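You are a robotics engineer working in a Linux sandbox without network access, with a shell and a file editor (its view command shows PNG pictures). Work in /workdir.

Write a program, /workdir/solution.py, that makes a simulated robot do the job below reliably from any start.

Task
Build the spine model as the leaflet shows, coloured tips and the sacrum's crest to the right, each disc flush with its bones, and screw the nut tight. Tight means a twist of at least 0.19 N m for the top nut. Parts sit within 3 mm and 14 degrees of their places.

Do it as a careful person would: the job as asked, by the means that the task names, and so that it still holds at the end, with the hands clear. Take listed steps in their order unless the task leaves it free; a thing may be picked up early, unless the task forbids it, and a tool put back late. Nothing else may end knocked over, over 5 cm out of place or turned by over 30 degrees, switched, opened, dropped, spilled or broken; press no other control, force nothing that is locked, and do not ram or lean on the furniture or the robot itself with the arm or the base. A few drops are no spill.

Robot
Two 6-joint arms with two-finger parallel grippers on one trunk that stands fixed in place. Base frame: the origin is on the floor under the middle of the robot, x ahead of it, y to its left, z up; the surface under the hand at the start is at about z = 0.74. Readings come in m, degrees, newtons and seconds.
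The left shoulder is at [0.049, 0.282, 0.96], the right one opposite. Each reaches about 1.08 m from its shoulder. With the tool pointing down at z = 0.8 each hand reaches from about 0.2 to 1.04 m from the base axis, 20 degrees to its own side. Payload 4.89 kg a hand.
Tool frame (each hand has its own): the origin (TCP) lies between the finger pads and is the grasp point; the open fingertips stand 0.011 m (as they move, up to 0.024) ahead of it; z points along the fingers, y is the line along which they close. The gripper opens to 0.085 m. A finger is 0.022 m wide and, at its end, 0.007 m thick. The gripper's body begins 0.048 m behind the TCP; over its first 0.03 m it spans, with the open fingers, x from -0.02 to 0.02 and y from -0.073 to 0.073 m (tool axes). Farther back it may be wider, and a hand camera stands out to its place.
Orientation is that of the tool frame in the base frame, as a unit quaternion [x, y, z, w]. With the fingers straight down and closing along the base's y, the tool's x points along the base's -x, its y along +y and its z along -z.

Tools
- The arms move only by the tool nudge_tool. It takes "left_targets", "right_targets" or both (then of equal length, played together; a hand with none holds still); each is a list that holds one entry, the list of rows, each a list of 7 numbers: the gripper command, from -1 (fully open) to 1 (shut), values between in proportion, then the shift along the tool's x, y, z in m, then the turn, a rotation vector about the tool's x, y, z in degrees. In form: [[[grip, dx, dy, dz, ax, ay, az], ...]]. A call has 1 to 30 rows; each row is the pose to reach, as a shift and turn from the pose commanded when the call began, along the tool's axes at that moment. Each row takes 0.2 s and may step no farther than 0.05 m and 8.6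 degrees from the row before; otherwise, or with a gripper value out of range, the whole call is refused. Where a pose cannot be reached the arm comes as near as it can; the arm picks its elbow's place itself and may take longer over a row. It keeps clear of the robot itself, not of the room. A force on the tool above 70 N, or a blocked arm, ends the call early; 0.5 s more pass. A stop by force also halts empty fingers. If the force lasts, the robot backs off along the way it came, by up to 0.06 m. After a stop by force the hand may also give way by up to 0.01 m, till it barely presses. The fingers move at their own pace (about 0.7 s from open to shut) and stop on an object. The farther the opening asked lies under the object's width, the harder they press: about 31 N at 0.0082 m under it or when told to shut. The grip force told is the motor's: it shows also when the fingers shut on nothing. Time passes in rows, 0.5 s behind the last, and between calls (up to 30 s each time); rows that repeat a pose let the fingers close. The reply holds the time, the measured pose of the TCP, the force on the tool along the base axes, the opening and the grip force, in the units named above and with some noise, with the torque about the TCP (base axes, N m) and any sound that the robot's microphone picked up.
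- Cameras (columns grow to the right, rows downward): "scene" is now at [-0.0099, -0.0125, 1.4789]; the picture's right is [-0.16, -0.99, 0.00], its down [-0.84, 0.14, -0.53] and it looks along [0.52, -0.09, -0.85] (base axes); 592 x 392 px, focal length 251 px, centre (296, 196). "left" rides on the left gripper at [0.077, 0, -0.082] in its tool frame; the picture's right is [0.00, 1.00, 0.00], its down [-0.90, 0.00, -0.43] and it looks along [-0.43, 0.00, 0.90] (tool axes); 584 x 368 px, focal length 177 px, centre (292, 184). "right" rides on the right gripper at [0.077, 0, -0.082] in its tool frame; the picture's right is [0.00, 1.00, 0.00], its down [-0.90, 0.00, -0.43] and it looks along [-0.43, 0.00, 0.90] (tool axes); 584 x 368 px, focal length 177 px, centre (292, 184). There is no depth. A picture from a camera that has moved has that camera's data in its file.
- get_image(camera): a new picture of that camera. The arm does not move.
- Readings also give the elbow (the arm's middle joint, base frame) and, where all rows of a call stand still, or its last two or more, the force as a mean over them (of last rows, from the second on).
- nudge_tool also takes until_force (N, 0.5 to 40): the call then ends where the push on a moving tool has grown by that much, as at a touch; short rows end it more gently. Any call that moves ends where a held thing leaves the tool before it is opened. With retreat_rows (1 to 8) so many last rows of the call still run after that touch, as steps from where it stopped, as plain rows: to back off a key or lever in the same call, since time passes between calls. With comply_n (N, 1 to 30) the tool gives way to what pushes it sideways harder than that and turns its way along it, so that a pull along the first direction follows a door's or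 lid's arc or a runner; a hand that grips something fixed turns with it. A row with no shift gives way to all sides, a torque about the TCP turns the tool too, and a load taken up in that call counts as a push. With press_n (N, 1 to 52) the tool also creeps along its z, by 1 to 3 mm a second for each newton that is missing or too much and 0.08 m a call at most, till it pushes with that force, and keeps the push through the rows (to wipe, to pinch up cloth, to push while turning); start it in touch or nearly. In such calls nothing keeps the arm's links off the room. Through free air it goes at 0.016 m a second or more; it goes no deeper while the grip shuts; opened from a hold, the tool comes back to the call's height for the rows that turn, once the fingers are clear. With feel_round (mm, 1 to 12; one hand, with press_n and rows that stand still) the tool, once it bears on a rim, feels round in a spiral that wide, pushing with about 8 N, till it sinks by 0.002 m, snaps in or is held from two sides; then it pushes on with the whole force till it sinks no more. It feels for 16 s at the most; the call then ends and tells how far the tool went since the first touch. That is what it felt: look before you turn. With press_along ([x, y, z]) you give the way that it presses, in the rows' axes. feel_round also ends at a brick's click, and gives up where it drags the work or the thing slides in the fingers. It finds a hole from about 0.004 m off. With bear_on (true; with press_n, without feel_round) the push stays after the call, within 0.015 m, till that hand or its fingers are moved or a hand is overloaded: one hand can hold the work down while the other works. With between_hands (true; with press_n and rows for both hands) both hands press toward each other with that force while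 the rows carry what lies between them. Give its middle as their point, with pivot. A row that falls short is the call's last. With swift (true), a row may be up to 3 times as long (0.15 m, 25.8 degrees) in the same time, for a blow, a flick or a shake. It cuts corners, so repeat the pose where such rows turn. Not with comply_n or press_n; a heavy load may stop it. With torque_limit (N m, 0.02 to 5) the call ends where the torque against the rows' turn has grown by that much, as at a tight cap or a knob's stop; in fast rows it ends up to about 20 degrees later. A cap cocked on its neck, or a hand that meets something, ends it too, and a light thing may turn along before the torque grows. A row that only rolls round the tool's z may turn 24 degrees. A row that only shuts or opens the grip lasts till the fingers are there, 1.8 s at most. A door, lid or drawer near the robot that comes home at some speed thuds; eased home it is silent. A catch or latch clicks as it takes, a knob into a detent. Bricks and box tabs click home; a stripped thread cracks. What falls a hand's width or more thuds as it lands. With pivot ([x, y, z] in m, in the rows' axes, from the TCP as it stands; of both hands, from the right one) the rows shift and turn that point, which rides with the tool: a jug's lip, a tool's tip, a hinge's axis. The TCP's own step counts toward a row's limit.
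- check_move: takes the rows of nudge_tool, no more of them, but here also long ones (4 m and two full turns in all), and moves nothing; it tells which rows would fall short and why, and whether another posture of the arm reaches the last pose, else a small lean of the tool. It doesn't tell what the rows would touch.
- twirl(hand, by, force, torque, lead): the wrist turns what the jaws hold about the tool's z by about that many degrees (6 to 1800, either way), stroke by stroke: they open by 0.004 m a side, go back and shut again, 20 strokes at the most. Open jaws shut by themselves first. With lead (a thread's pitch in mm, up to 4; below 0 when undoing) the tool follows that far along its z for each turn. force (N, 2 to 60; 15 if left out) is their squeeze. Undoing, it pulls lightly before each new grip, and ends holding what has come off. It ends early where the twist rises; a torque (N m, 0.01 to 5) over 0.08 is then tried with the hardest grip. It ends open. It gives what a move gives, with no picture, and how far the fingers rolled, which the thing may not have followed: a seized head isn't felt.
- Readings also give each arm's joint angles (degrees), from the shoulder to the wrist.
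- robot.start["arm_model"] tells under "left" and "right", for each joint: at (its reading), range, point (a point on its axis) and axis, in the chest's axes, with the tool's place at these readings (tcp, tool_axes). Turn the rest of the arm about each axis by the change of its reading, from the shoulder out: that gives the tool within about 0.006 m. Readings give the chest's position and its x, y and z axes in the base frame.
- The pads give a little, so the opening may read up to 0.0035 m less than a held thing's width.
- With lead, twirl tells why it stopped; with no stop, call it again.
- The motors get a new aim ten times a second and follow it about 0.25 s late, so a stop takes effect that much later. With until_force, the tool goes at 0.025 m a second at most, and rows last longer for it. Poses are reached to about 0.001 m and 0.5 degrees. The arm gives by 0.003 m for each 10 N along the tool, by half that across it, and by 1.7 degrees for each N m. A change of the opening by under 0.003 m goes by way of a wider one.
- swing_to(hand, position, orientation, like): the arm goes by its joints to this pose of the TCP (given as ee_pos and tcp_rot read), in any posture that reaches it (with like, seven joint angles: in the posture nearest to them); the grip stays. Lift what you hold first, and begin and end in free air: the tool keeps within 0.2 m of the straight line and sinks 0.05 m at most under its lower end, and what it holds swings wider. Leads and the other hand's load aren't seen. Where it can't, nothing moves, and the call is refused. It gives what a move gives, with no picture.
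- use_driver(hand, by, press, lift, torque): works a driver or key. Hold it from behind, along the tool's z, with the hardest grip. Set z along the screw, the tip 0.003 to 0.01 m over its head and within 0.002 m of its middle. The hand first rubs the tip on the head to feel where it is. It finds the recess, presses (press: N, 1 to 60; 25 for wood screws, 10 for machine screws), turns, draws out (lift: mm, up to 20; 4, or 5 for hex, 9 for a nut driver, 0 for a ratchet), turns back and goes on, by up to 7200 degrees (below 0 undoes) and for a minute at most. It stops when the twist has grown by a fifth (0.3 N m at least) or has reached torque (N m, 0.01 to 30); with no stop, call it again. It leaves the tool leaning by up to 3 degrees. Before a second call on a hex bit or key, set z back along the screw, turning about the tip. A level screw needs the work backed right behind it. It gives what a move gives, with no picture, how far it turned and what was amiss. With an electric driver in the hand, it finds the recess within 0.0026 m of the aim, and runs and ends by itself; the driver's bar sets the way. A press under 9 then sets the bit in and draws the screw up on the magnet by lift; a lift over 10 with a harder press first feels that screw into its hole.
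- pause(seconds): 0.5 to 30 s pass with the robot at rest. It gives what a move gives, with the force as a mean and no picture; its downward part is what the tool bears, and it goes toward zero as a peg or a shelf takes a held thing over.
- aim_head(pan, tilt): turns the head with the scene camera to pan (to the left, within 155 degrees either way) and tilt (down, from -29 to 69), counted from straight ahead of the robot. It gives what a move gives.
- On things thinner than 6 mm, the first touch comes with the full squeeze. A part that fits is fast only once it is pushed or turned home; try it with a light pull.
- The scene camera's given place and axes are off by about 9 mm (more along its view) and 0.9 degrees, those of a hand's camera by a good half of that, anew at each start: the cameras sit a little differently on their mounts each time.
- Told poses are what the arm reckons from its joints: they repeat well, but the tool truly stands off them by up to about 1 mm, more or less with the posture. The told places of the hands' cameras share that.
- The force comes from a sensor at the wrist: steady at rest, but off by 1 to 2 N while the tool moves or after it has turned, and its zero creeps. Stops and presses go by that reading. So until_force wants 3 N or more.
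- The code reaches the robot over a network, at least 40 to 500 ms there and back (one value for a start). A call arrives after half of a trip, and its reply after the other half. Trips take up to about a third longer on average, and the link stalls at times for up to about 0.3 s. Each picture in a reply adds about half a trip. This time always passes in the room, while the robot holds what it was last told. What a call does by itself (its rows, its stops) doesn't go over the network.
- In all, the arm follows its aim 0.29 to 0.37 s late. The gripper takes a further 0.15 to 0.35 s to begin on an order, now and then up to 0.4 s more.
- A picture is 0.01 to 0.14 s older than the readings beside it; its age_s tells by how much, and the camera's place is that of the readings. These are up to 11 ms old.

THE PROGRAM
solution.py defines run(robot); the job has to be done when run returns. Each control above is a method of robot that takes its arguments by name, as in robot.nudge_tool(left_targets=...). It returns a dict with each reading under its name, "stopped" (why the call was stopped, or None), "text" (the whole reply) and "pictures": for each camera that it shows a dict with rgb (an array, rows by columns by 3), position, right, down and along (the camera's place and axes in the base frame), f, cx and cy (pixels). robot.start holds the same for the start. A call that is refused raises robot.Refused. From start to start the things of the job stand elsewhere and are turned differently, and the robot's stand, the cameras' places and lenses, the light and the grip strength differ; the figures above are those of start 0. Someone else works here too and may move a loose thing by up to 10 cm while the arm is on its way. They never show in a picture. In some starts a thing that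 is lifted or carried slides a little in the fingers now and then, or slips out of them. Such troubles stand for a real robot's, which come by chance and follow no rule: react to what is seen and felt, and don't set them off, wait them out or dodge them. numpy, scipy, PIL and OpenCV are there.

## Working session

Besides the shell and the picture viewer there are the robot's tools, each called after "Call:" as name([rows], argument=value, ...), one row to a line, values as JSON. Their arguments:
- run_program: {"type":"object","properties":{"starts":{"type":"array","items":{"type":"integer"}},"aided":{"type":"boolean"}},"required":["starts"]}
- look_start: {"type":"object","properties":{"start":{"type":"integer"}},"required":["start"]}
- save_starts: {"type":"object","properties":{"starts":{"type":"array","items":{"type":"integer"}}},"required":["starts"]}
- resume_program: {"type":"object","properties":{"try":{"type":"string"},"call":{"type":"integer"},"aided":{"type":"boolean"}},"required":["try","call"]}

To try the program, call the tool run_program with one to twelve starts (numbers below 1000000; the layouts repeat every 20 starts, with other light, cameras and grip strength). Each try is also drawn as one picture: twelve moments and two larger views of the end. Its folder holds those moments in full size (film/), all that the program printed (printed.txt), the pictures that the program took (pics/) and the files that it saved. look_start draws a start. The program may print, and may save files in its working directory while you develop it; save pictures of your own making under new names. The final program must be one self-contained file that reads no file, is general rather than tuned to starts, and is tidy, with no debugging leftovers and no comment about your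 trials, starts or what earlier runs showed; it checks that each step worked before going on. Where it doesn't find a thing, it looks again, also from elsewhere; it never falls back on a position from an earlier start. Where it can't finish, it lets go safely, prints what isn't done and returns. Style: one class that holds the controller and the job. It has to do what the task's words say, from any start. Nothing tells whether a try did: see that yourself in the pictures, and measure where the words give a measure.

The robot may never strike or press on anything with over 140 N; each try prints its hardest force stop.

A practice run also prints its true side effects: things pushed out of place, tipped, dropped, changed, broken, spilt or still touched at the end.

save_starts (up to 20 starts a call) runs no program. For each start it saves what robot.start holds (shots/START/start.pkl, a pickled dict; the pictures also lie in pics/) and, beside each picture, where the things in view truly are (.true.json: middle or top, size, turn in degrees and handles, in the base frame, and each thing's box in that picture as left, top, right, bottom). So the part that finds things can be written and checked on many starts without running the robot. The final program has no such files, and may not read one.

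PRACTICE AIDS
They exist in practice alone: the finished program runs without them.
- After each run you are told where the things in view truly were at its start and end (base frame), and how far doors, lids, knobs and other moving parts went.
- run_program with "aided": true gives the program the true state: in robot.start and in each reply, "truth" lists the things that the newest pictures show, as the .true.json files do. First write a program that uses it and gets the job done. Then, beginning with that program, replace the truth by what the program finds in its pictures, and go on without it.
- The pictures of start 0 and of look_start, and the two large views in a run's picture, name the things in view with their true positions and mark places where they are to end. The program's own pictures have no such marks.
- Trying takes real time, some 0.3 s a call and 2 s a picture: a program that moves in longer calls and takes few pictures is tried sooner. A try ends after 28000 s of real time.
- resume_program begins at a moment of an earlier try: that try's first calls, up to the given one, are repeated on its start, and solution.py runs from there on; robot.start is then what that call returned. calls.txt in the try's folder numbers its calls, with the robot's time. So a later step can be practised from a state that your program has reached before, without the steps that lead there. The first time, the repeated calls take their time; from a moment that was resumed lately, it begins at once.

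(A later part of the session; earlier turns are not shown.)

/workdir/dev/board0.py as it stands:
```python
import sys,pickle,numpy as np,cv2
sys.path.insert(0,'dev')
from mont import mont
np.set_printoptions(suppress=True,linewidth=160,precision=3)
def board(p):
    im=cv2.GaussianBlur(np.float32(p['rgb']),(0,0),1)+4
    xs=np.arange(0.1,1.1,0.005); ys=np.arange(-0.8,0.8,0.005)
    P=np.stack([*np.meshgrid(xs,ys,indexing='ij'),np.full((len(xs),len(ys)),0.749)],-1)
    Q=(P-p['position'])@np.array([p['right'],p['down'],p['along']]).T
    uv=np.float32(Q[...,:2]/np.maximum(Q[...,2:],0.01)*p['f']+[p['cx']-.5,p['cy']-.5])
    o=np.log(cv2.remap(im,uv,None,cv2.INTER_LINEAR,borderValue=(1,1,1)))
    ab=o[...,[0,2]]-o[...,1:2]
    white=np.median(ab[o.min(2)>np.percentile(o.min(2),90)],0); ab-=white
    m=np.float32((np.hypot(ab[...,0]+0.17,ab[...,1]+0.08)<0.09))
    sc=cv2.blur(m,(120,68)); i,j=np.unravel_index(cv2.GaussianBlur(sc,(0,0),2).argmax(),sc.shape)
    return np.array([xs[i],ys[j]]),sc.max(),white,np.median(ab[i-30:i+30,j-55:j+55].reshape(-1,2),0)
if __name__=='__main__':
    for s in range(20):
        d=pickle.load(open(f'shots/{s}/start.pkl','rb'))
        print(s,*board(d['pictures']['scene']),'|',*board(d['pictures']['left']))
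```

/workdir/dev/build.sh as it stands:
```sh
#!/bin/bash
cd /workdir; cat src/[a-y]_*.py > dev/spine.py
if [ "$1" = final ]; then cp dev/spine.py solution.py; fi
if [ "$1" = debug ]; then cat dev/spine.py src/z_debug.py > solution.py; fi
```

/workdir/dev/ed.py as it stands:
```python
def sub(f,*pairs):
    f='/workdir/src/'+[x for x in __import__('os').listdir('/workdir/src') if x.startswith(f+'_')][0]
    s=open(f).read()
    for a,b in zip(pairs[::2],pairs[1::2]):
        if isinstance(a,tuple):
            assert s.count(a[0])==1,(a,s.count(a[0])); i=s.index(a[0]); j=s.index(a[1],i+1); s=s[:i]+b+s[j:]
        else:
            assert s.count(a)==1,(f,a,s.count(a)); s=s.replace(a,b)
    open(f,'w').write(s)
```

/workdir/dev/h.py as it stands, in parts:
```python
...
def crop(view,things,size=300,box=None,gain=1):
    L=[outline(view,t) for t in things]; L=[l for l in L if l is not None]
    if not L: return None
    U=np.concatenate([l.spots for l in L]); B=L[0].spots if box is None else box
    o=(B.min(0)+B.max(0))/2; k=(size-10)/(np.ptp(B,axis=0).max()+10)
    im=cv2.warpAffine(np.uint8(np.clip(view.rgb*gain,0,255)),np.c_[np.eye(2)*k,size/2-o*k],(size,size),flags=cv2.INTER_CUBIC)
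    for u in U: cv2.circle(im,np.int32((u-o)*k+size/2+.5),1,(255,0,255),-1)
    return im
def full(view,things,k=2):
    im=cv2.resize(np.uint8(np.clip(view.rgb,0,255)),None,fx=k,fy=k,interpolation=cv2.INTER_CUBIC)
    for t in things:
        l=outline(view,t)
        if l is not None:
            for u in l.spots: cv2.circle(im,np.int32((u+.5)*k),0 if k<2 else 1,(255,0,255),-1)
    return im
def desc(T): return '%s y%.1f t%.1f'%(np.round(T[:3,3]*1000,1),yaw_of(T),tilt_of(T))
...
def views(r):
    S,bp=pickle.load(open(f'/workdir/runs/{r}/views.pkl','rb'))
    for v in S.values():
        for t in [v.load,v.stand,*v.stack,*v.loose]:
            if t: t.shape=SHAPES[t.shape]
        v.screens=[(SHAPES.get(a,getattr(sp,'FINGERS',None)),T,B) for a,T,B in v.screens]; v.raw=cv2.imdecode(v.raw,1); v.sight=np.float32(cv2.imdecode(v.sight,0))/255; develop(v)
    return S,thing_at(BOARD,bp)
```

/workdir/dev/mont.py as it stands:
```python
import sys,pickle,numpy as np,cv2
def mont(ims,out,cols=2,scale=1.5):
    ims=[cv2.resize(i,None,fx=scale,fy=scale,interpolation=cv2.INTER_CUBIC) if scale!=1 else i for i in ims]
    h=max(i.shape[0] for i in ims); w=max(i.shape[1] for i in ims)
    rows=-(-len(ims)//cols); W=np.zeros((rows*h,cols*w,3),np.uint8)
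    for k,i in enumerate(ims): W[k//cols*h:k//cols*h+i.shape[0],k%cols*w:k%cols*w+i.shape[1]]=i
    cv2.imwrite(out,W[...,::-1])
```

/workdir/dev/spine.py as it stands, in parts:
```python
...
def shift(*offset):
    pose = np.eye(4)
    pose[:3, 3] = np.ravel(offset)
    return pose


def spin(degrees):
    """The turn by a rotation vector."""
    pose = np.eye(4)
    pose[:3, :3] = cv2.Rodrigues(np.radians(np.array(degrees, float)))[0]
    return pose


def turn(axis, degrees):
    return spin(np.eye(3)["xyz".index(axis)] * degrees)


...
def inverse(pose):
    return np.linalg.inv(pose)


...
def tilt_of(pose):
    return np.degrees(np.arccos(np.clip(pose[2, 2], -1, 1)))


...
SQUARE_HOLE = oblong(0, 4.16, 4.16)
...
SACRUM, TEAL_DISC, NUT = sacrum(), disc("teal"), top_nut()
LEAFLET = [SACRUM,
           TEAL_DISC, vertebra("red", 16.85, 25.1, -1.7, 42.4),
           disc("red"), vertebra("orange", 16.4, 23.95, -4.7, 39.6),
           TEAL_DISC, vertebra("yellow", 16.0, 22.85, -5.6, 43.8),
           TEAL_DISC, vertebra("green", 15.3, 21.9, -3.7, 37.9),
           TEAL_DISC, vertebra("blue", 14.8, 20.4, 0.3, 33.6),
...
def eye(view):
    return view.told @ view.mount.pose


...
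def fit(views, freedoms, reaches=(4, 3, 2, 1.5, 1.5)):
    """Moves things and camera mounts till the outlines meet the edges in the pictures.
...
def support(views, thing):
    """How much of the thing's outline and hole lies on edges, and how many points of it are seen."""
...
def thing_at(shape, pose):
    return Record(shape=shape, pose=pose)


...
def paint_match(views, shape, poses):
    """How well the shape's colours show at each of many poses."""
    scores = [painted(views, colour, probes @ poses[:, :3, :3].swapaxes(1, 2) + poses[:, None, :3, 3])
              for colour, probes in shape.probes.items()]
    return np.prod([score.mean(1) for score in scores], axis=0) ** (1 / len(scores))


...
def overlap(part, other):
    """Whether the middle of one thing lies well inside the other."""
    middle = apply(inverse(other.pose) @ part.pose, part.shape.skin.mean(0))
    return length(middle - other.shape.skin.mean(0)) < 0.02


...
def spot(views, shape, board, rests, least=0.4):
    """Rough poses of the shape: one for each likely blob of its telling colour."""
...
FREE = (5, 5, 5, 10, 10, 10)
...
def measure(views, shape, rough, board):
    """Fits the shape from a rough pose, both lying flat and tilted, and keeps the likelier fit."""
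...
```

```bash
cd /workdir/runs && for r in 015_start7 016_start7 017_start2; do echo == $r; ls $r; cat $r/printed.txt | cut -c1-260 | head -40; done; tail -45 ../solution.py
```

```text
== 015_start7
calls.txt
film
film.png
pics
printed.txt
solution.py
['stopped', 'text', 't', 'left_ee_pos', 'left_tcp_rot', 'left_ft_force', 'left_mean force', 'left_moment', 'left_grip_width', 'left_finger_force', 'left_joint angles', 'left_elbow', 'right_ee_pos', 'right_tcp_rot', 'right_ft_force', 'right_mean force', 'right_
open (np.float64(0.015), np.float64(0.005)) [('blue-t', -90.0), ('top nu', 76.0), ('rod st', -90.0)]
shut (np.float64(0.03), np.float64(0.005)) 0.0255
1 Mz 0.071 sd 0.012 0.026 [('blue-t', -90.0), ('top nu', 76.0), ('rod st', -90.0)] None
2 Mz 0.074 sd 0.006 0.026 [('blue-t', -90.0), ('top nu', 75.0), ('rod st', -90.0)] None
4 Mz 0.071 sd 0.017 0.026 [('blue-t', -90.0), ('top nu', 75.0), ('rod st', -90.0)] None
8 Mz 0.064 sd 0.012 0.026 [('blue-t', -90.0), ('top nu', 75.0), ('rod st', -90.0)] None
16 Mz 0.003 sd 0.037 0.0255 [('blue-t', -90.0), ('top nu', 75.0), ('rod st', -90.0)] None
24 Mz 0.076 sd 0.006 0.0255 [('blue-t', -90.0), ('top nu', 74.0), ('rod st', -90.0)] None
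32 Mz 0.071 sd 0.014 0.026 [('blue-t', -90.0), ('top nu', 74.0), ('rod st', -90.0)] None
40 Mz 0.055 sd 0.015 0.0255 [('blue-t', -90.0), ('top nu', 74.0), ('rod st', -90.0)] None
48 Mz 0.084 sd 0.018 0.0255 [('blue-t', -90.0), ('top nu', 72.0), ('rod st', -90.0)] None
56 Mz 0.065 sd 0.014 0.026 [('blue-t', -90.0), ('top nu', 72.0), ('rod st', -90.0)] None
open (np.float64(0.02), np.float64(0.005)) [('blue-t', -90.0), ('top nu', 72.0), ('rod st', -90.0)]
== 016_start7
calls.txt
film
film.png
pics
printed.txt
solution.py
loosened [('top nu', 126.0), ('rod st', -90.0)]
0.05 0.5 -0.2 stopped in row 3 (right hand): the torque grew by the amount asked; th [('top nu', 127.0), ('rod st', -90.0)]
0.1 0.1 -0.18 stopped in row 2 (right hand): the torque grew by the amount asked; th [('top nu', 128.0), ('rod st', -90.0)]
0.15 3.7 -0.1 stopped in row 4 (right hand): the torque grew by the amount asked; th [('top nu', 125.0), ('rod st', -90.0)]
0.19 10.1 -0.14 stopped in row 8 (right hand): the torque grew by the amount asked; th [('top nu', 116.0), ('rod st', -90.0)]
0.23 21.1 -0.04 stopped in row 15 (right hand): the torque grew by the amount asked; t [('top nu', 97.0), ('rod st', -90.0)]
0.27 20.7 -0.08 stopped in row 15 (right hand): the torque grew by the amount asked; t [('top nu', 79.0), ('rod st', -90.0)]
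{'by': 90, 'force': 15, 'torque': 0.27, 'lead': 1.0} 90.0 2 None None [('top nu', 68.0), ('rod st', -90.0)]
{'by': 90, 'force': 15, 'torque': 0.3, 'lead': 1.0} 90.0 2 None None [('top nu', 61.0), ('rod st', -90.0)]
{'by': 90, 'force': 15, 'torque': 0.35, 'lead': 1.0} 90.0 2 None None [('top nu', 60.0), ('rod st', -90.0)]
{'by': 90, 'force': 15, 'torque': 0.45, 'lead': 1.0} 90.0 2 None None [('top nu', 59.0), ('rod st', -90.0)]
{'by': 90, 'force': 15, 'torque': 0.8, 'lead': 1.0} 90.0 2 None None [('top nu', 58.0), ('rod st', -90.0)]
== 017_start2
calls.txt
film
film.png
pics
printed.txt
solution.py
loosened [('top nu', 56.0), ('rod st', -90.0)]
0.05 0.5 -0.16 stopped in row 2 (right hand): the torque grew by the amount asked; th [('top nu', 56.0), ('rod st', -90.0)]
0.1 -0.0 -0.16 stopped in row 2 (right hand): the torque grew by the amount asked; th [('top nu', 56.0), ('rod st', -90.0)]
0.15 0.7 -0.14 stopped in row 3 (right hand): the torque grew by the amount asked; th [('top nu', 55.0), ('rod st', -90.0)]
0.19 24.2 -0.22 stopped in row 18 (right hand): the torque grew by the amount asked; t [('top nu', 31.0), ('rod st', -90.0)]
0.23 15.1 -0.21 stopped in row 12 (right hand): the torque grew by the amount asked; t [('top nu', 16.0), ('rod st', -90.0)]
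0.27 18.4 -0.21 stopped in row 15 (right hand): the torque grew by the amount asked; t [('top nu', -2.0), ('rod st', -90.0)]
{'by': 90, 'force': 15, 'torque': 0.27, 'lead': 1.0} 0.0 2 the twist at the wrist rose to the torque asked for None [('top nu', -12.0), ('rod st', -90.0)]
{'by': 90, 'force': 15, 'torque': 0.3, 'lead': 1.0} 11.0 2 the twist at the wrist rose to the torque asked for None [('top nu', -22.0), ('rod st', -90.0)]
{'by': 90, 'force': 15, 'torque': 0.35, 'lead': 1.0} 0.0 2 the twist at the wrist rose to the torque asked for None [('top nu', -39.0), ('rod st', -90.0)]
{'by': 90, 'force': 15, 'torque': 0.45, 'lead': 1.0} 90.0 2 None None [('top nu', -79.0), ('rod st', -90.0)]
{'by': 90, 'force': 15, 'torque': 0.8, 'lead': 1.0} 90.0 2 None None [('top nu', -100.0), ('rod st', -90.0)]

import pickle, time, traceback
class Recorder:
    def __init__(s, robot):
        s.r = robot; s.Refused = robot.Refused; s.start = robot.start; s.f = open('rec.pkl', 'wb'); s.put('start', {}, robot.start)
    def put(s, name, kw, out):
        out = dict(out)
        out['pictures'] = {c: {**p, 'rgb': cv2.imencode('.png', p['rgb'])[1]} for c, p in out.get('pictures', {}).items()}
        who = [f.name for f in traceback.extract_stack() if f.filename == __file__]
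        pickle.dump((name, kw, out, who), s.f); s.f.flush()
    def __getattr__(s, name):
        def call(**kw):
            try: out = getattr(s.r, name)(**kw)
            except s.r.Refused as e:
                s.put(name, kw, {'refused': str(e)}); raise
            s.put(name, kw, out); return out
        return call
def run(robot):
    try: SpineBuilder(Recorder(robot)).run()
    except Exception: print(traceback.format_exc()[-900:])


class X(SpineBuilder):
    def run(s):
        s.survey(); rng = np.random.default_rng(int(s.stand.pose[0, 3] * 100)); natural = s.stand.pose[0, 3] > 0.59
        spots = [(-.07, .2), (.08, .2), (-.07, -.2), (.08, -.2), (0, .13), (0, -.13), (.1, .1), (-.08, .12)]
        for k, shape in enumerate([SACRUM, *LEAFLET[2:11:2], NUT]):
            try:
                part = [p for p in s.loose if p.shape is shape][0]
                lean = min(g.lean for g in shape.grips)
                pk = s.plan(shape) if natural else s.best_pick(part, [(h, g, abs(g.lean - lean) / 5) for h in SIDES for g in shape.grips])
                s.keep_track = lambda v: 0
                s.pick_up(pk); p = s.tool[:3, 3] * .7 + .3 * s.board.pose[:3, 3]
                if natural: s.rise(1.0); s.travel(at(s.tool, [p[0], p[1], 1.0]))
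                else:
                    for hd in sorted(range(-180, 180, 20), key=abs):
                        T = at(leaning(hd, 85), [p[0], p[1], .9])
                        if s.gap(s.hand, T, .085, s.obstacles(s.hand), s.load) > .02: s.travel(T); break
                s.let_go(.085); s.rest(); s.rise()
            except Exception as e:
                print(shape.name, repr(e)); s.let_go(.085); s.rise()
        s.look_round(); s.park()
def run(robot):
    try: X(Recorder(robot)).run()
    except Exception: print(traceback.format_exc()[-900:])
```

```bash
cd /workdir && cp -r src src_018 && cd dev && cat mkviews.py summ.py && OMP_NUM_THREADS=1 python summ.py 014_start15 014_start2 | cut -c1-220
```

```text
import sys; sys.path.insert(0,'/workdir/dev')
from replay import *
r=sys.argv[1]
def hook(m,b,p):
    pu=b.pick_up
    def pick_up(pk): pu(pk); b.load.prior=b.load.in_hand; b.load.lean=pk.grasp.lean; b.load.nominal=inverse(pk.grasp.tool); b.load.at=p.i
    b.pick_up=pick_up
m,b,S=replay(r,hook=hook); R=records(r)
def st(t): return t and Record(**{k:(x.name if k=='shape' else x) for k,x in vars(t).items() if k not in("views","origin")})
for v in S.values():
    v.load=st(v.load); v.stand=st(v.stand); v.stack=list(map(st,v.stack)); v.loose=list(map(st,v.loose)); v.screens=[(a and a.name,T,B) for a,T,B in v.screens]; v.maps={}; v.rgb=None; v.raw=cv2.imencode('.png',v.raw)[1]; v.sight=cv2.imencode('.png',np.uint8(v.sight*255))[1]
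    v.w=R[v.call-1][2].get(v.hand+'_grip_width')
pickle.dump((S,b.board.pose),open(f'/workdir/runs/{r}/views.pkl','wb'))
"summ.py RUN..: per part pokes, scores"
from replay import *
import re
def summ(r):
    out=[]
    def hook(m,b,p):
        def wrap(name,after):
            f=getattr(b,name)
            def g(*a,**k):
                i=p.i; pre=b.load and b.load.in_hand
                try: res=f(*a,**k)
                except RuntimeError as e: out.append('!%s@%d'%(name,p.i)); raise
                after(i,res,pre,*a); return res
            setattr(b,name,g)
        last=[0]; su=m.support
        def support(*a): last[0]=su(*a); return last[0]
        m.support=support
        wrap('pick_up',lambda i,res,pre,pk:out.append('\n%d %s %s%d'%(i,pk.part.shape.name[:6],pk.hand[0],pk.grasp.lean)))
        def cl(i,res,pre,V):
            d=inverse(pre)@b.load.in_hand; out.append('L%.0f'%(100*su([V],m.thing_at(b.load.shape,V.tool@b.load.in_hand))[0])+('(%.0f,%.0fmm y%.0f t%.0f)'%(length(d[:2,3])*1000,d[2,3]*1000,yaw_of(d),tilt_of(d)) if length(d[:2,3])>.002 or abs(d[2,3])>.004 or length(turn_of(d))>3 else ''))
        wrap('check_load',cl)
        wrap('feel_past',lambda i,res,pre,*a:p.i-i>1 and out.append('%s%d%s'%('tq'[a[0]<.26],p.i-i,'' if res else 'X')))
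        wrap('put_down',lambda i,res,pre,*a:out.append('put'))
        wrap('is_seated',lambda i,res,pre,*a:out.append('S%.0f%s/%d'%(100*last[0][0],'' if res else 'X',sum(x[0]=='get_image' for x in p.R[i:p.i+1]))))
        def th(i,res,pre,*a):
            n=sum(bool(x[2].get('stopped')) and x[3][-5:-3]==['thread','glide'] for x in p.R[i:p.i]); 
            if n: out.append('jam%d'%n)
        wrap('thread',th)
    m,b,S=replay(r,hook=hook); R=records(r)
    print(r,' '.join(out).replace(' \n',' | '),[(i,x[2]['heard']) for i,x in enumerate(R) if x[2].get('heard')])
    return m,b,S
if __name__=='__main__':
    for r in sys.argv[1:]: summ(r)
014_start15 
58 sacrum l48 L84 L86(2,-0mm y1 t4) S81/1 | 96 teal d l48 L76 L79 S91/1 | 137 red ve l48 L83 L76 q7 S72/1 | 182 red di l48 L82 L84 S77/1 | 220 orange l-25 L81 L83(1,-0mm y1 t3) S69/1 | 258 teal d l48 L83 !thread@277 | 27
014_start2 !pick_up@119 | 121 sacrum r48 L67 L70 S54/1 | 158 teal d r48 L67 L62 q19 S75/1 | 215 red ve r51 L75 L72 S61/1 | 253 red di r48 L74 L76 S66/1 | 291 orange l48 L76(2,-2mm y-1 t0) L77 S72/1 | 331 teal d l48 L66 L
```

```bash
cd /workdir/dev && cat > e1.py <<'E'
from ed import sub
sub('a','from contextlib import suppress\n','import re\nfrom contextlib import suppress\n',
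 'def turn_of(pose):','''def lying(tilt, side):
    """The turn that tilts a thing so that its side in this direction comes up."""
    return turn("y", -tilt) @ turn("z", -side)


def turn_of(pose):''')
sub('b','''                      rests=rests)''','''                      rests=[lying(*rest) for rest in rests])''',
 'pieces + [(colour, tip + behind)], 26, SQUARE_HOLE, grips)','pieces + [(colour, tip + behind)], 26, SQUARE_HOLE, grips,\n                     rests=[(90, 0), (173, 0)])',
 'body + [crest]], 60, SQUARE_HOLE, grips)','body + [crest]], 60, SQUARE_HOLE, grips,\n                     rests=[(80, 0), (180, 0), (75, 148), (75, -148)])',
 'yaws=(0, 180))','yaws=(0, 180), rests=[(90, 0)])',
 'yaws=range(0, 360, 90))','yaws=range(0, 360, 90), rests=[(90, 0), (180, 0)])')
E
python e1.py && ./build.sh && for r in 018_start6 018_start7; do OMP_NUM_THREADS=1 python mkviews.py $r & done; wait; OMP_NUM_THREADS=1 python mkviews.py 018_start16
cat > f1.py <<'E'
from h import *
for r in sys.argv[1:]:
    S,board=views(r); K=[k for k in S if 'look_round' in S[k].who and 'survey' not in S[k].who]; V=[S[k] for k in K]; print(r,K)
    T={(t['name'],tuple(t['centre'])):t for v in V for t in v.truth}
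    for t in T.values():
        if any(n in t['name'] for n in ('sacrum','vertebra','nut','spinal','rod stand')): print('  ',t['name'],t['centre'],t['yaw'],t['tilt'])
    print([t.shape.name for t in V[-1].loose])
    mont([full(v,[],1) for v in V[::2]],'/tmp/%s.png'%r,3,1)
E
OMP_NUM_THREADS=1 python f1.py 018_start6 018_start7 018_start16
```

```text
018_start6 [197, 201, 205, 209, 213, 217, 223, 227, 231, 235, 239, 243]
   model sacrum [0.851, 0.142, 0.769] 158.0 70
   spinal disc [0.517, 0.035, 0.754] 12.0 0
   red-tipped vertebra [0.53, -0.155, 0.764] 69.0 174
   spinal disc [0.675, -0.142, 0.754] 26.0 0
   orange-tipped vertebra [0.62, 0.129, 0.764] -39.0 0
   spinal disc [0.576, -0.122, 0.754] -90.0 0
   yellow-tipped vertebra [0.714, -0.168, 0.764] -101.0 0
   spinal disc [0.591, 0.089, 0.754] -9.0 0
   green-tipped vertebra [0.519, 0.132, 0.764] 167.0 0
   spinal disc [0.744, 0.194, 0.754] -89.0 0
   blue-tipped vertebra [0.625, -0.17, 0.764] -131.0 0
   top nut [0.738, -0.112, 0.756] 69.0 0
   rod stand [0.615, -0.025, 0.884] -90.0 0
['teal disc', 'teal disc', 'teal disc', 'teal disc', 'red disc']
018_start7 [280, 284, 288, 292, 296, 300, 306, 310, 314, 318, 322, 326]
   model sacrum [0.698, 0.117, 0.771] 125.0 84
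   spinal disc [0.39, 0.114, 0.754] -78.0 0
   red-tipped vertebra [0.422, -0.275, 0.764] 39.0 0
   spinal disc [0.549, -0.145, 0.754] 178.0 0
   orange-tipped vertebra [0.526, 0.074, 0.778] 117.0 11
   spinal disc [0.465, -0.16, 0.754] -80.0 0
   yellow-tipped vertebra [0.639, -0.162, 0.764] -110.0 174
   spinal disc [0.5, 0.098, 0.754] 123.0 0
   green-tipped vertebra [0.406, 0.235, 0.764] 87.0 0
   spinal disc [0.635, 0.292, 0.75] -71.0 15
   blue-tipped vertebra [0.5, -0.155, 0.767] -23.0 167
   top nut [0.623, -0.098, 0.756] 112.0 0
   rod stand [0.515, -0.025, 0.884] -90.0 0
['teal disc', 'teal disc', 'teal disc', 'teal disc', 'red disc']
018_start16 [237, 241, 245, 249, 253, 257, 263, 267, 271, 275, 279, 283]
   model sacrum [0.799, 0.001, 0.77] 136.0 180
   spinal disc [0.458, 0.069, 0.754] -174.0 0
   red-tipped vertebra [0.273, -0.041, 0.038] 101.0 90
   spinal disc [0.624, -0.163, 0.754] 76.0 0
   orange-tipped vertebra [0.612, 0.116, 0.768] 67.0 19
   spinal disc [0.503, -0.232, 0.754] 89.0 0
   yellow-tipped vertebra [0.568, -0.131, 0.766] -179.0 168
   spinal disc [0.57, 0.114, 0.754] -48.0 0
   green-tipped vertebra [0.497, 0.225, 0.764] 73.0 0
   spinal disc [0.745, 0.151, 0.754] 73.0 0
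   blue-tipped vertebra [0.537, -0.223, 0.769] -162.0 6
   top nut [0.731, -0.088, 0.756] -5.0 0
   rod stand [0.565, -0.025, 0.884] -90.0 0
['teal disc', 'teal disc', 'teal disc', 'teal disc', 'red disc']
```

```bash
cd /workdir/dev && cat > f2.py <<'E'
from h import *
for r in sys.argv[1:]:
    S,board=views(r); K=[k for k in S if 'look_round' in S[k].who and 'survey' not in S[k].who]; V=[S[k] for k in K]; print(r); ims=[]
    known=[V[-1].stand,*V[-1].loose]
    for sh in [SACRUM,*LEAFLET[2:11:2],NUT]:
        t0=time.time(); F=[]
        for rough in spot(V,sh,board,[np.eye(4),*sh.rests]):
            if not any(overlap(thing_at(sh,rough),o) for o in known): F.append(measure(V,sh,rough,board)); F[-1].rough=rough
        F.sort(key=lambda t:-t.score)
        print(' ',sh.name,'%.0fs'%(time.time()-t0),len(F),' | '.join('%.2f %s (%.0f)'%(t.score,desc(t.pose),tilt_of(t.rough)) for t in F[:3]))
        if F:
            W=sorted(V,key=lambda v:-support([v],F[0])[1])[:2]; ims+=[crop(v,[F[0]],200) for v in W]
    mont(ims,'/tmp/%s.png'%r,7,1)
E
export OMP_NUM_THREADS=1; (python f2.py 018_start6 018_start16 > /tmp/a.txt &  python f2.py 018_start7 > /tmp/b.txt; wait); cat /tmp/a.txt /tmp/b.txt; python -c "
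import cv2,numpy as np
I=[cv2.imread('/tmp/018_start%d.png'%k) for k in (6,7,16)]
cv2.imwrite('/tmp/m.png',np.vstack(I))"
```

```text
018_start6
  sacrum 21s 36 0.36 [854.8 168.6 751. ] y105.7 t70.5 (73) | 0.36 [852.9 170.3 754.8] y-57.2 t65.6 (67) | 0.27 [ 905.4 -124.6  740.5] y130.5 t0.0 (10)
  red vertebra 5s 9 0.70 [ 521.1 -177.2  777.2] y-113.3 t173.4 (174) | 0.59 [ 521.3 -176.3  749.6] y69.0 t0.0 (13) | 0.29 [ 719.8 -158.4  749.5] y150.3 t0.0 (13)
  orange vertebra 1s 2 0.80 [605.1 140.8 749.5] y-39.2 t0.0 (4) | 0.38 [605.3 140.4 775.5] y77.1 t176.6 (175)
  yellow vertebra 3s 6 0.80 [ 717.5 -150.   749.5] y-100.9 t0.0 (3) | 0.45 [ 717.4 -149.7  775.9] y80.8 t179.4 (172) | 0.28 [ 715.5 -159.6  749.5] y56.7 t0.0 (7)
  green vertebra 1s 3 0.82 [538.4 127.5 749.4] y167.5 t0.0 (6) | 0.44 [538.2 127.4 775.3] y63.2 t178.2 (173) | 0.40 [538.7 127.1 775.9] y-123.6 t178.0 (172)
  blue vertebra 1s 2 0.79 [ 640.6 -152.3  749.6] y-130.9 t0.0 (11) | 0.29 [ 641.2 -152.9  775.2] y-157.8 t172.5 (166)
  top nut 2s 10 0.76 [ 737.3 -112.3  749.5] y100.4 t0.0 (5) | 0.60 [ 737.1 -112.3  768.5] y50.4 t179.3 (179) | 0.46 [ 730.6 -590.8  764.8] y-147.8 t81.9 (93)
018_start16
  sacrum 20s 40 0.27 [790.5  11.8 803. ] y134.2 t163.6 (166) | 0.23 [829.5 -26.1 756.9] y-41.8 t82.6 (80) | 0.23 [ 883.8 -508.8  762.7] y88.7 t68.5 (73)
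  red vertebra 3s 8 0.25 [ 576.6 -123.2  749.6] y-32.8 t0.0 (4) | 0.25 [ 578.2 -125.   749.6] y-29.7 t0.0 (4) | 0.17 [ 570.4 -128.7  785.1] y8.4 t170.4 (171)
  orange vertebra 1s 2 0.65 [600.   98.2 756.3] y66.5 t16.9 (8) | 0.19 [603.5  99.5 778.1] y-86.5 t172.9 (177)
  yellow vertebra 2s 3 0.66 [ 588.  -133.   780.5] y-112.3 t168.5 (172) | 0.47 [ 586.7 -129.5  752.9] y-179.3 t5.7 (10) | 0.45 [ 586.8 -129.   752.8] y-179.7 t6.5 (9)
  green vertebra 1s 2 0.71 [491.1 205.3 749.6] y73.5 t0.0 (9) | 0.35 [491.7 205.4 776.8] y65.6 t176.4 (172)
  blue vertebra 1s 2 0.69 [ 557.9 -215.4  751.7] y-161.7 t5.4 (5) | 0.51 [ 559.9 -214.4  778.1] y20.2 t175.6 (176)
  top nut 2s 10 0.77 [730.9 -87.7 749.6] y-56.3 t0.0 (4) | 0.60 [732.  -87.7 768.3] y-28.7 t173.6 (175) | 0.48 [728.4 -96.9 758.6] y-119.8 t87.1 (84)
018_start7
  sacrum 21s 37 0.64 [697.8 147.  760.5] y92.9 t83.4 (72) | 0.26 [783.7 -81.  741. ] y-51.8 t0.0 (14) | 0.23 [405.3 240.4 808.4] y-140.7 t170.5 (168)
  red vertebra 4s 9 0.76 [ 404.9 -288.7  749.9] y38.7 t0.0 (3) | 0.34 [ 404.6 -288.1  775.5] y-12.0 t176.7 (174) | 0.22 [ 484.4 -144.6  750. ] y11.4 t0.0 (10)
  orange vertebra 3s 5 0.63 [533.4  54.9 766.6] y116.5 t10.2 (12) | 0.42 [531.8  58.5 791.8] y5.7 t168.5 (167) | 0.19 [379.5 216.5 750. ] y-154.1 t0.0 (4)
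  yellow vertebra 4s 7 0.70 [ 645.3 -142.4  778.3] y72.3 t173.1 (175) | 0.59 [ 645.  -143.7  750.1] y-108.9 t0.0 (3) | 0.58 [ 644.9 -143.8  750.1] y-109.4 t0.0 (11)
  green vertebra 1s 2 0.71 [404.3 215.4 750. ] y86.5 t0.0 (1) | 0.51 [405.4 215.5 776.9] y83.8 t172.8 (165)
  blue vertebra 1s 2 0.66 [ 479.9 -144.6  786.4] y-114.6 t168.7 (171) | 0.47 [ 477.  -143.9  760.1] y-23.9 t5.5 (5)
  top nut 2s 9 0.73 [622.6 -98.2 750. ] y139.2 t0.0 (3) | 0.59 [622.8 -98.5 769.3] y137.1 t177.9 (174) | 0.44 [ 629.6 -589.6  766.8] y-169.0 t97.2 (85)
```

View /tmp/m.png

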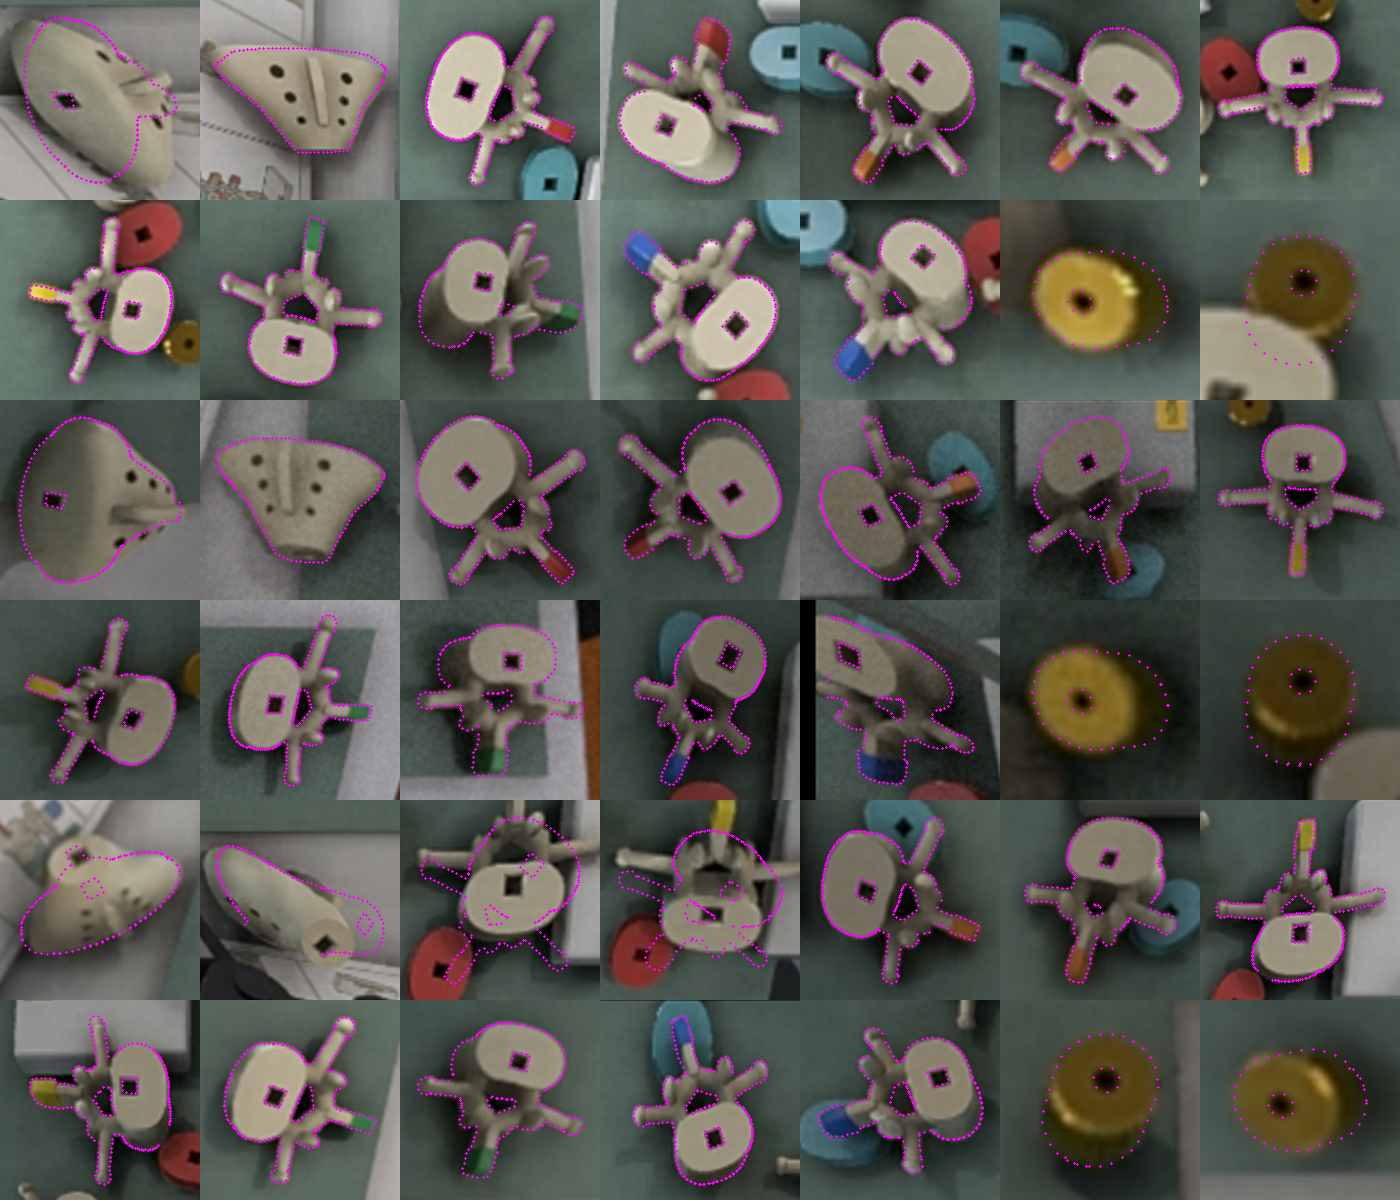

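```bash
cd /workdir/dev && cat > f3.py <<'E'
from h import *
def polish(V,best,board,n=12):
    chance=np.random.default_rng(0); middle=shift(best.shape.skin.mean(0))
    for k in range(n):
        if best.score>0.6: break
        pose=best.pose@middle@spin(chance.normal(size=3)*12)@turn('z',180*(k%2))@inverse(middle)
        t=thing_at(best.shape,pose); fit(V,[(t,FREE)],(10,8,8,6)); t=measure(V,best.shape,t.pose,board)
        print('      ',k,'%.2f'%t.score,desc(t.pose))
        best=max(best,t,key=lambda t:t.score)
    return best
for r in sys.argv[1:]:
    S,board=views(r); K=[k for k in S if 'look_round' in S[k].who and 'survey' not in S[k].who]; V=[S[k] for k in K]; print(r); ims=[]
    known=[V[-1].stand,*V[-1].loose]
    for sh in [SACRUM]:
        t0=time.time(); F=[]
        for rough in spot(V,sh,board,[np.eye(4),*sh.rests]):
            if not any(overlap(thing_at(sh,rough),o) for o in known): F.append(measure(V,sh,rough,board)); F[-1].rough=rough; F[-1].pm=paint_match(V,sh,rough[None])[0]
        F.sort(key=lambda t:-t.score)
        print(' ',sh.name,'%.0fs'%(time.time()-t0),len(F),'\n    '.join('%.2f %.2f %s (%s)'%(t.score,t.pm,desc(t.pose),desc(t.rough)) for t in F[:8]))
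        print(sorted(['%.2f'%t.pm for t in F]))
        polish(V,F[0],board)
E
export OMP_NUM_THREADS=1; (python f3.py 018_start6 > /tmp/a.txt &  python f3.py 018_start16 > /tmp/b.txt; wait); cat /tmp/a.txt /tmp/b.txt
```

```text
018_start6
  sacrum 23s 36 0.36 0.93 [854.8 168.6 751. ] y105.7 t70.5 ([854.4 170.9 752.2] y93.9 t73.2)
    0.36 0.95 [852.9 170.3 754.8] y-57.2 t65.6 ([853.7 173.1 757.7] y-59.8 t66.8)
    0.27 0.56 [ 905.4 -124.6  740.5] y130.5 t0.0 ([ 905.5 -122.4  758.4] y129.0 t9.8)
    0.25 0.93 [857.7 132.8 805.5] y-60.2 t173.0 ([859.7 133.9 804.2] y-82.8 t173.4)
    0.22 0.92 [858.8 133.1 740.4] y82.8 t0.0 ([860.4 133.7 732.5] y84.2 t6.3)
    0.22 0.47 [890.1 -23.3 740.5] y95.3 t0.0 ([895.8 -12.8 753.4] y-84.2 t16.7)
    0.21 0.66 [544.7 124.2 749.4] y-168.1 t0.0 ([545.4 124.4 737. ] y-167.9 t3.9)
    0.19 0.61 [ 633.2 -150.8  749.4] y-27.1 t0.0 ([ 635.8 -166.5  736.5] y152.7 t7.5)
['0.41', '0.47', '0.50', '0.54', '0.56', '0.56', '0.61', '0.66', '0.66', '0.66', '0.67', '0.67', '0.67', '0.69', '0.69', '0.70', '0.70', '0.70', '0.71', '0.72', '0.72', '0.72', '0.73', '0.74', '0.74', '0.75', '0.75', '0.76', '0.76', '0.77', '0.78', '0.91', '0.92', '0.93', '0.93', '0.95']
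       0 0.58 [854.9 169.2 752. ] y129.4 t69.7
       1 0.39 [853.2 170.1 754.2] y-56.9 t67.2
       2 0.59 [854.8 169.3 752.1] y129.9 t69.4
       3 0.38 [853.1 170.1 754.3] y-57.4 t67.7
       4 0.58 [854.9 169.3 752.4] y127.9 t70.9
       5 0.38 [853.2 170.1 754.2] y-57.3 t67.3
       6 0.59 [854.8 169.3 752.1] y129.9 t69.4
       7 0.41 [853.1 170.1 754.2] y-55.7 t67.2
       8 0.59 [854.8 169.3 752.1] y129.9 t69.4
       9 0.38 [853.2 170.1 754.2] y-57.3 t67.6
       10 0.59 [854.8 169.3 752.1] y129.7 t69.6
       11 0.40 [853.  170.1 754.3] y-55.9 t66.8
018_start16
  sacrum 22s 40 0.27 0.91 [790.5  11.8 803. ] y134.2 t163.6 ([792.3  14.2 803.6] y93.7 t165.9)
    0.23 0.87 [829.5 -26.1 756.9] y-41.8 t82.6 ([831.3 -22.4 756.2] y-39.0 t80.5)
    0.23 0.76 [ 883.8 -508.8  762.7] y88.7 t68.5 ([ 881.  -510.   763.1] y82.8 t72.8)
    0.23 0.89 [782.3 -20.1 740.8] y-52.4 t1.6 ([784.8 -31.4 758.5] y113.3 t66.6)
    0.22 0.75 [ 928.3 -461.2  751.5] y72.2 t61.3 ([ 927.7 -462.8  751. ] y64.0 t68.1)
    0.22 0.55 [ 848.3 -139.3  740.6] y34.9 t0.0 ([ 862.1 -143.9  770.2] y-142.5 t69.1)
    0.21 0.71 [572.6  83.3 762.4] y-179.2 t78.0 ([572.   84.2 762.8] y178.1 t80.1)
    0.20 0.70 [614.5  97.8 749.6] y-158.1 t0.0 ([604.  104.9 734.4] y24.9 t4.4)
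['0.41', '0.45', '0.47', '0.48', '0.49', '0.49', '0.55', '0.55', '0.55', '0.57', '0.64', '0.64', '0.66', '0.67', '0.67', '0.67', '0.68', '0.68', '0.68', '0.70', '0.70', '0.71', '0.71', '0.72', '0.73', '0.73', '0.74', '0.75', '0.75', '0.75', '0.75', '0.76', '0.76', '0.77', '0.78', '0.84', '0.87', '0.87', '0.89', '0.91']
       0 0.37 [796.2  -1.  802.7] y-106.0 t174.9
       1 0.66 [804.7  -5.  800.7] y-42.3 t179.6
```

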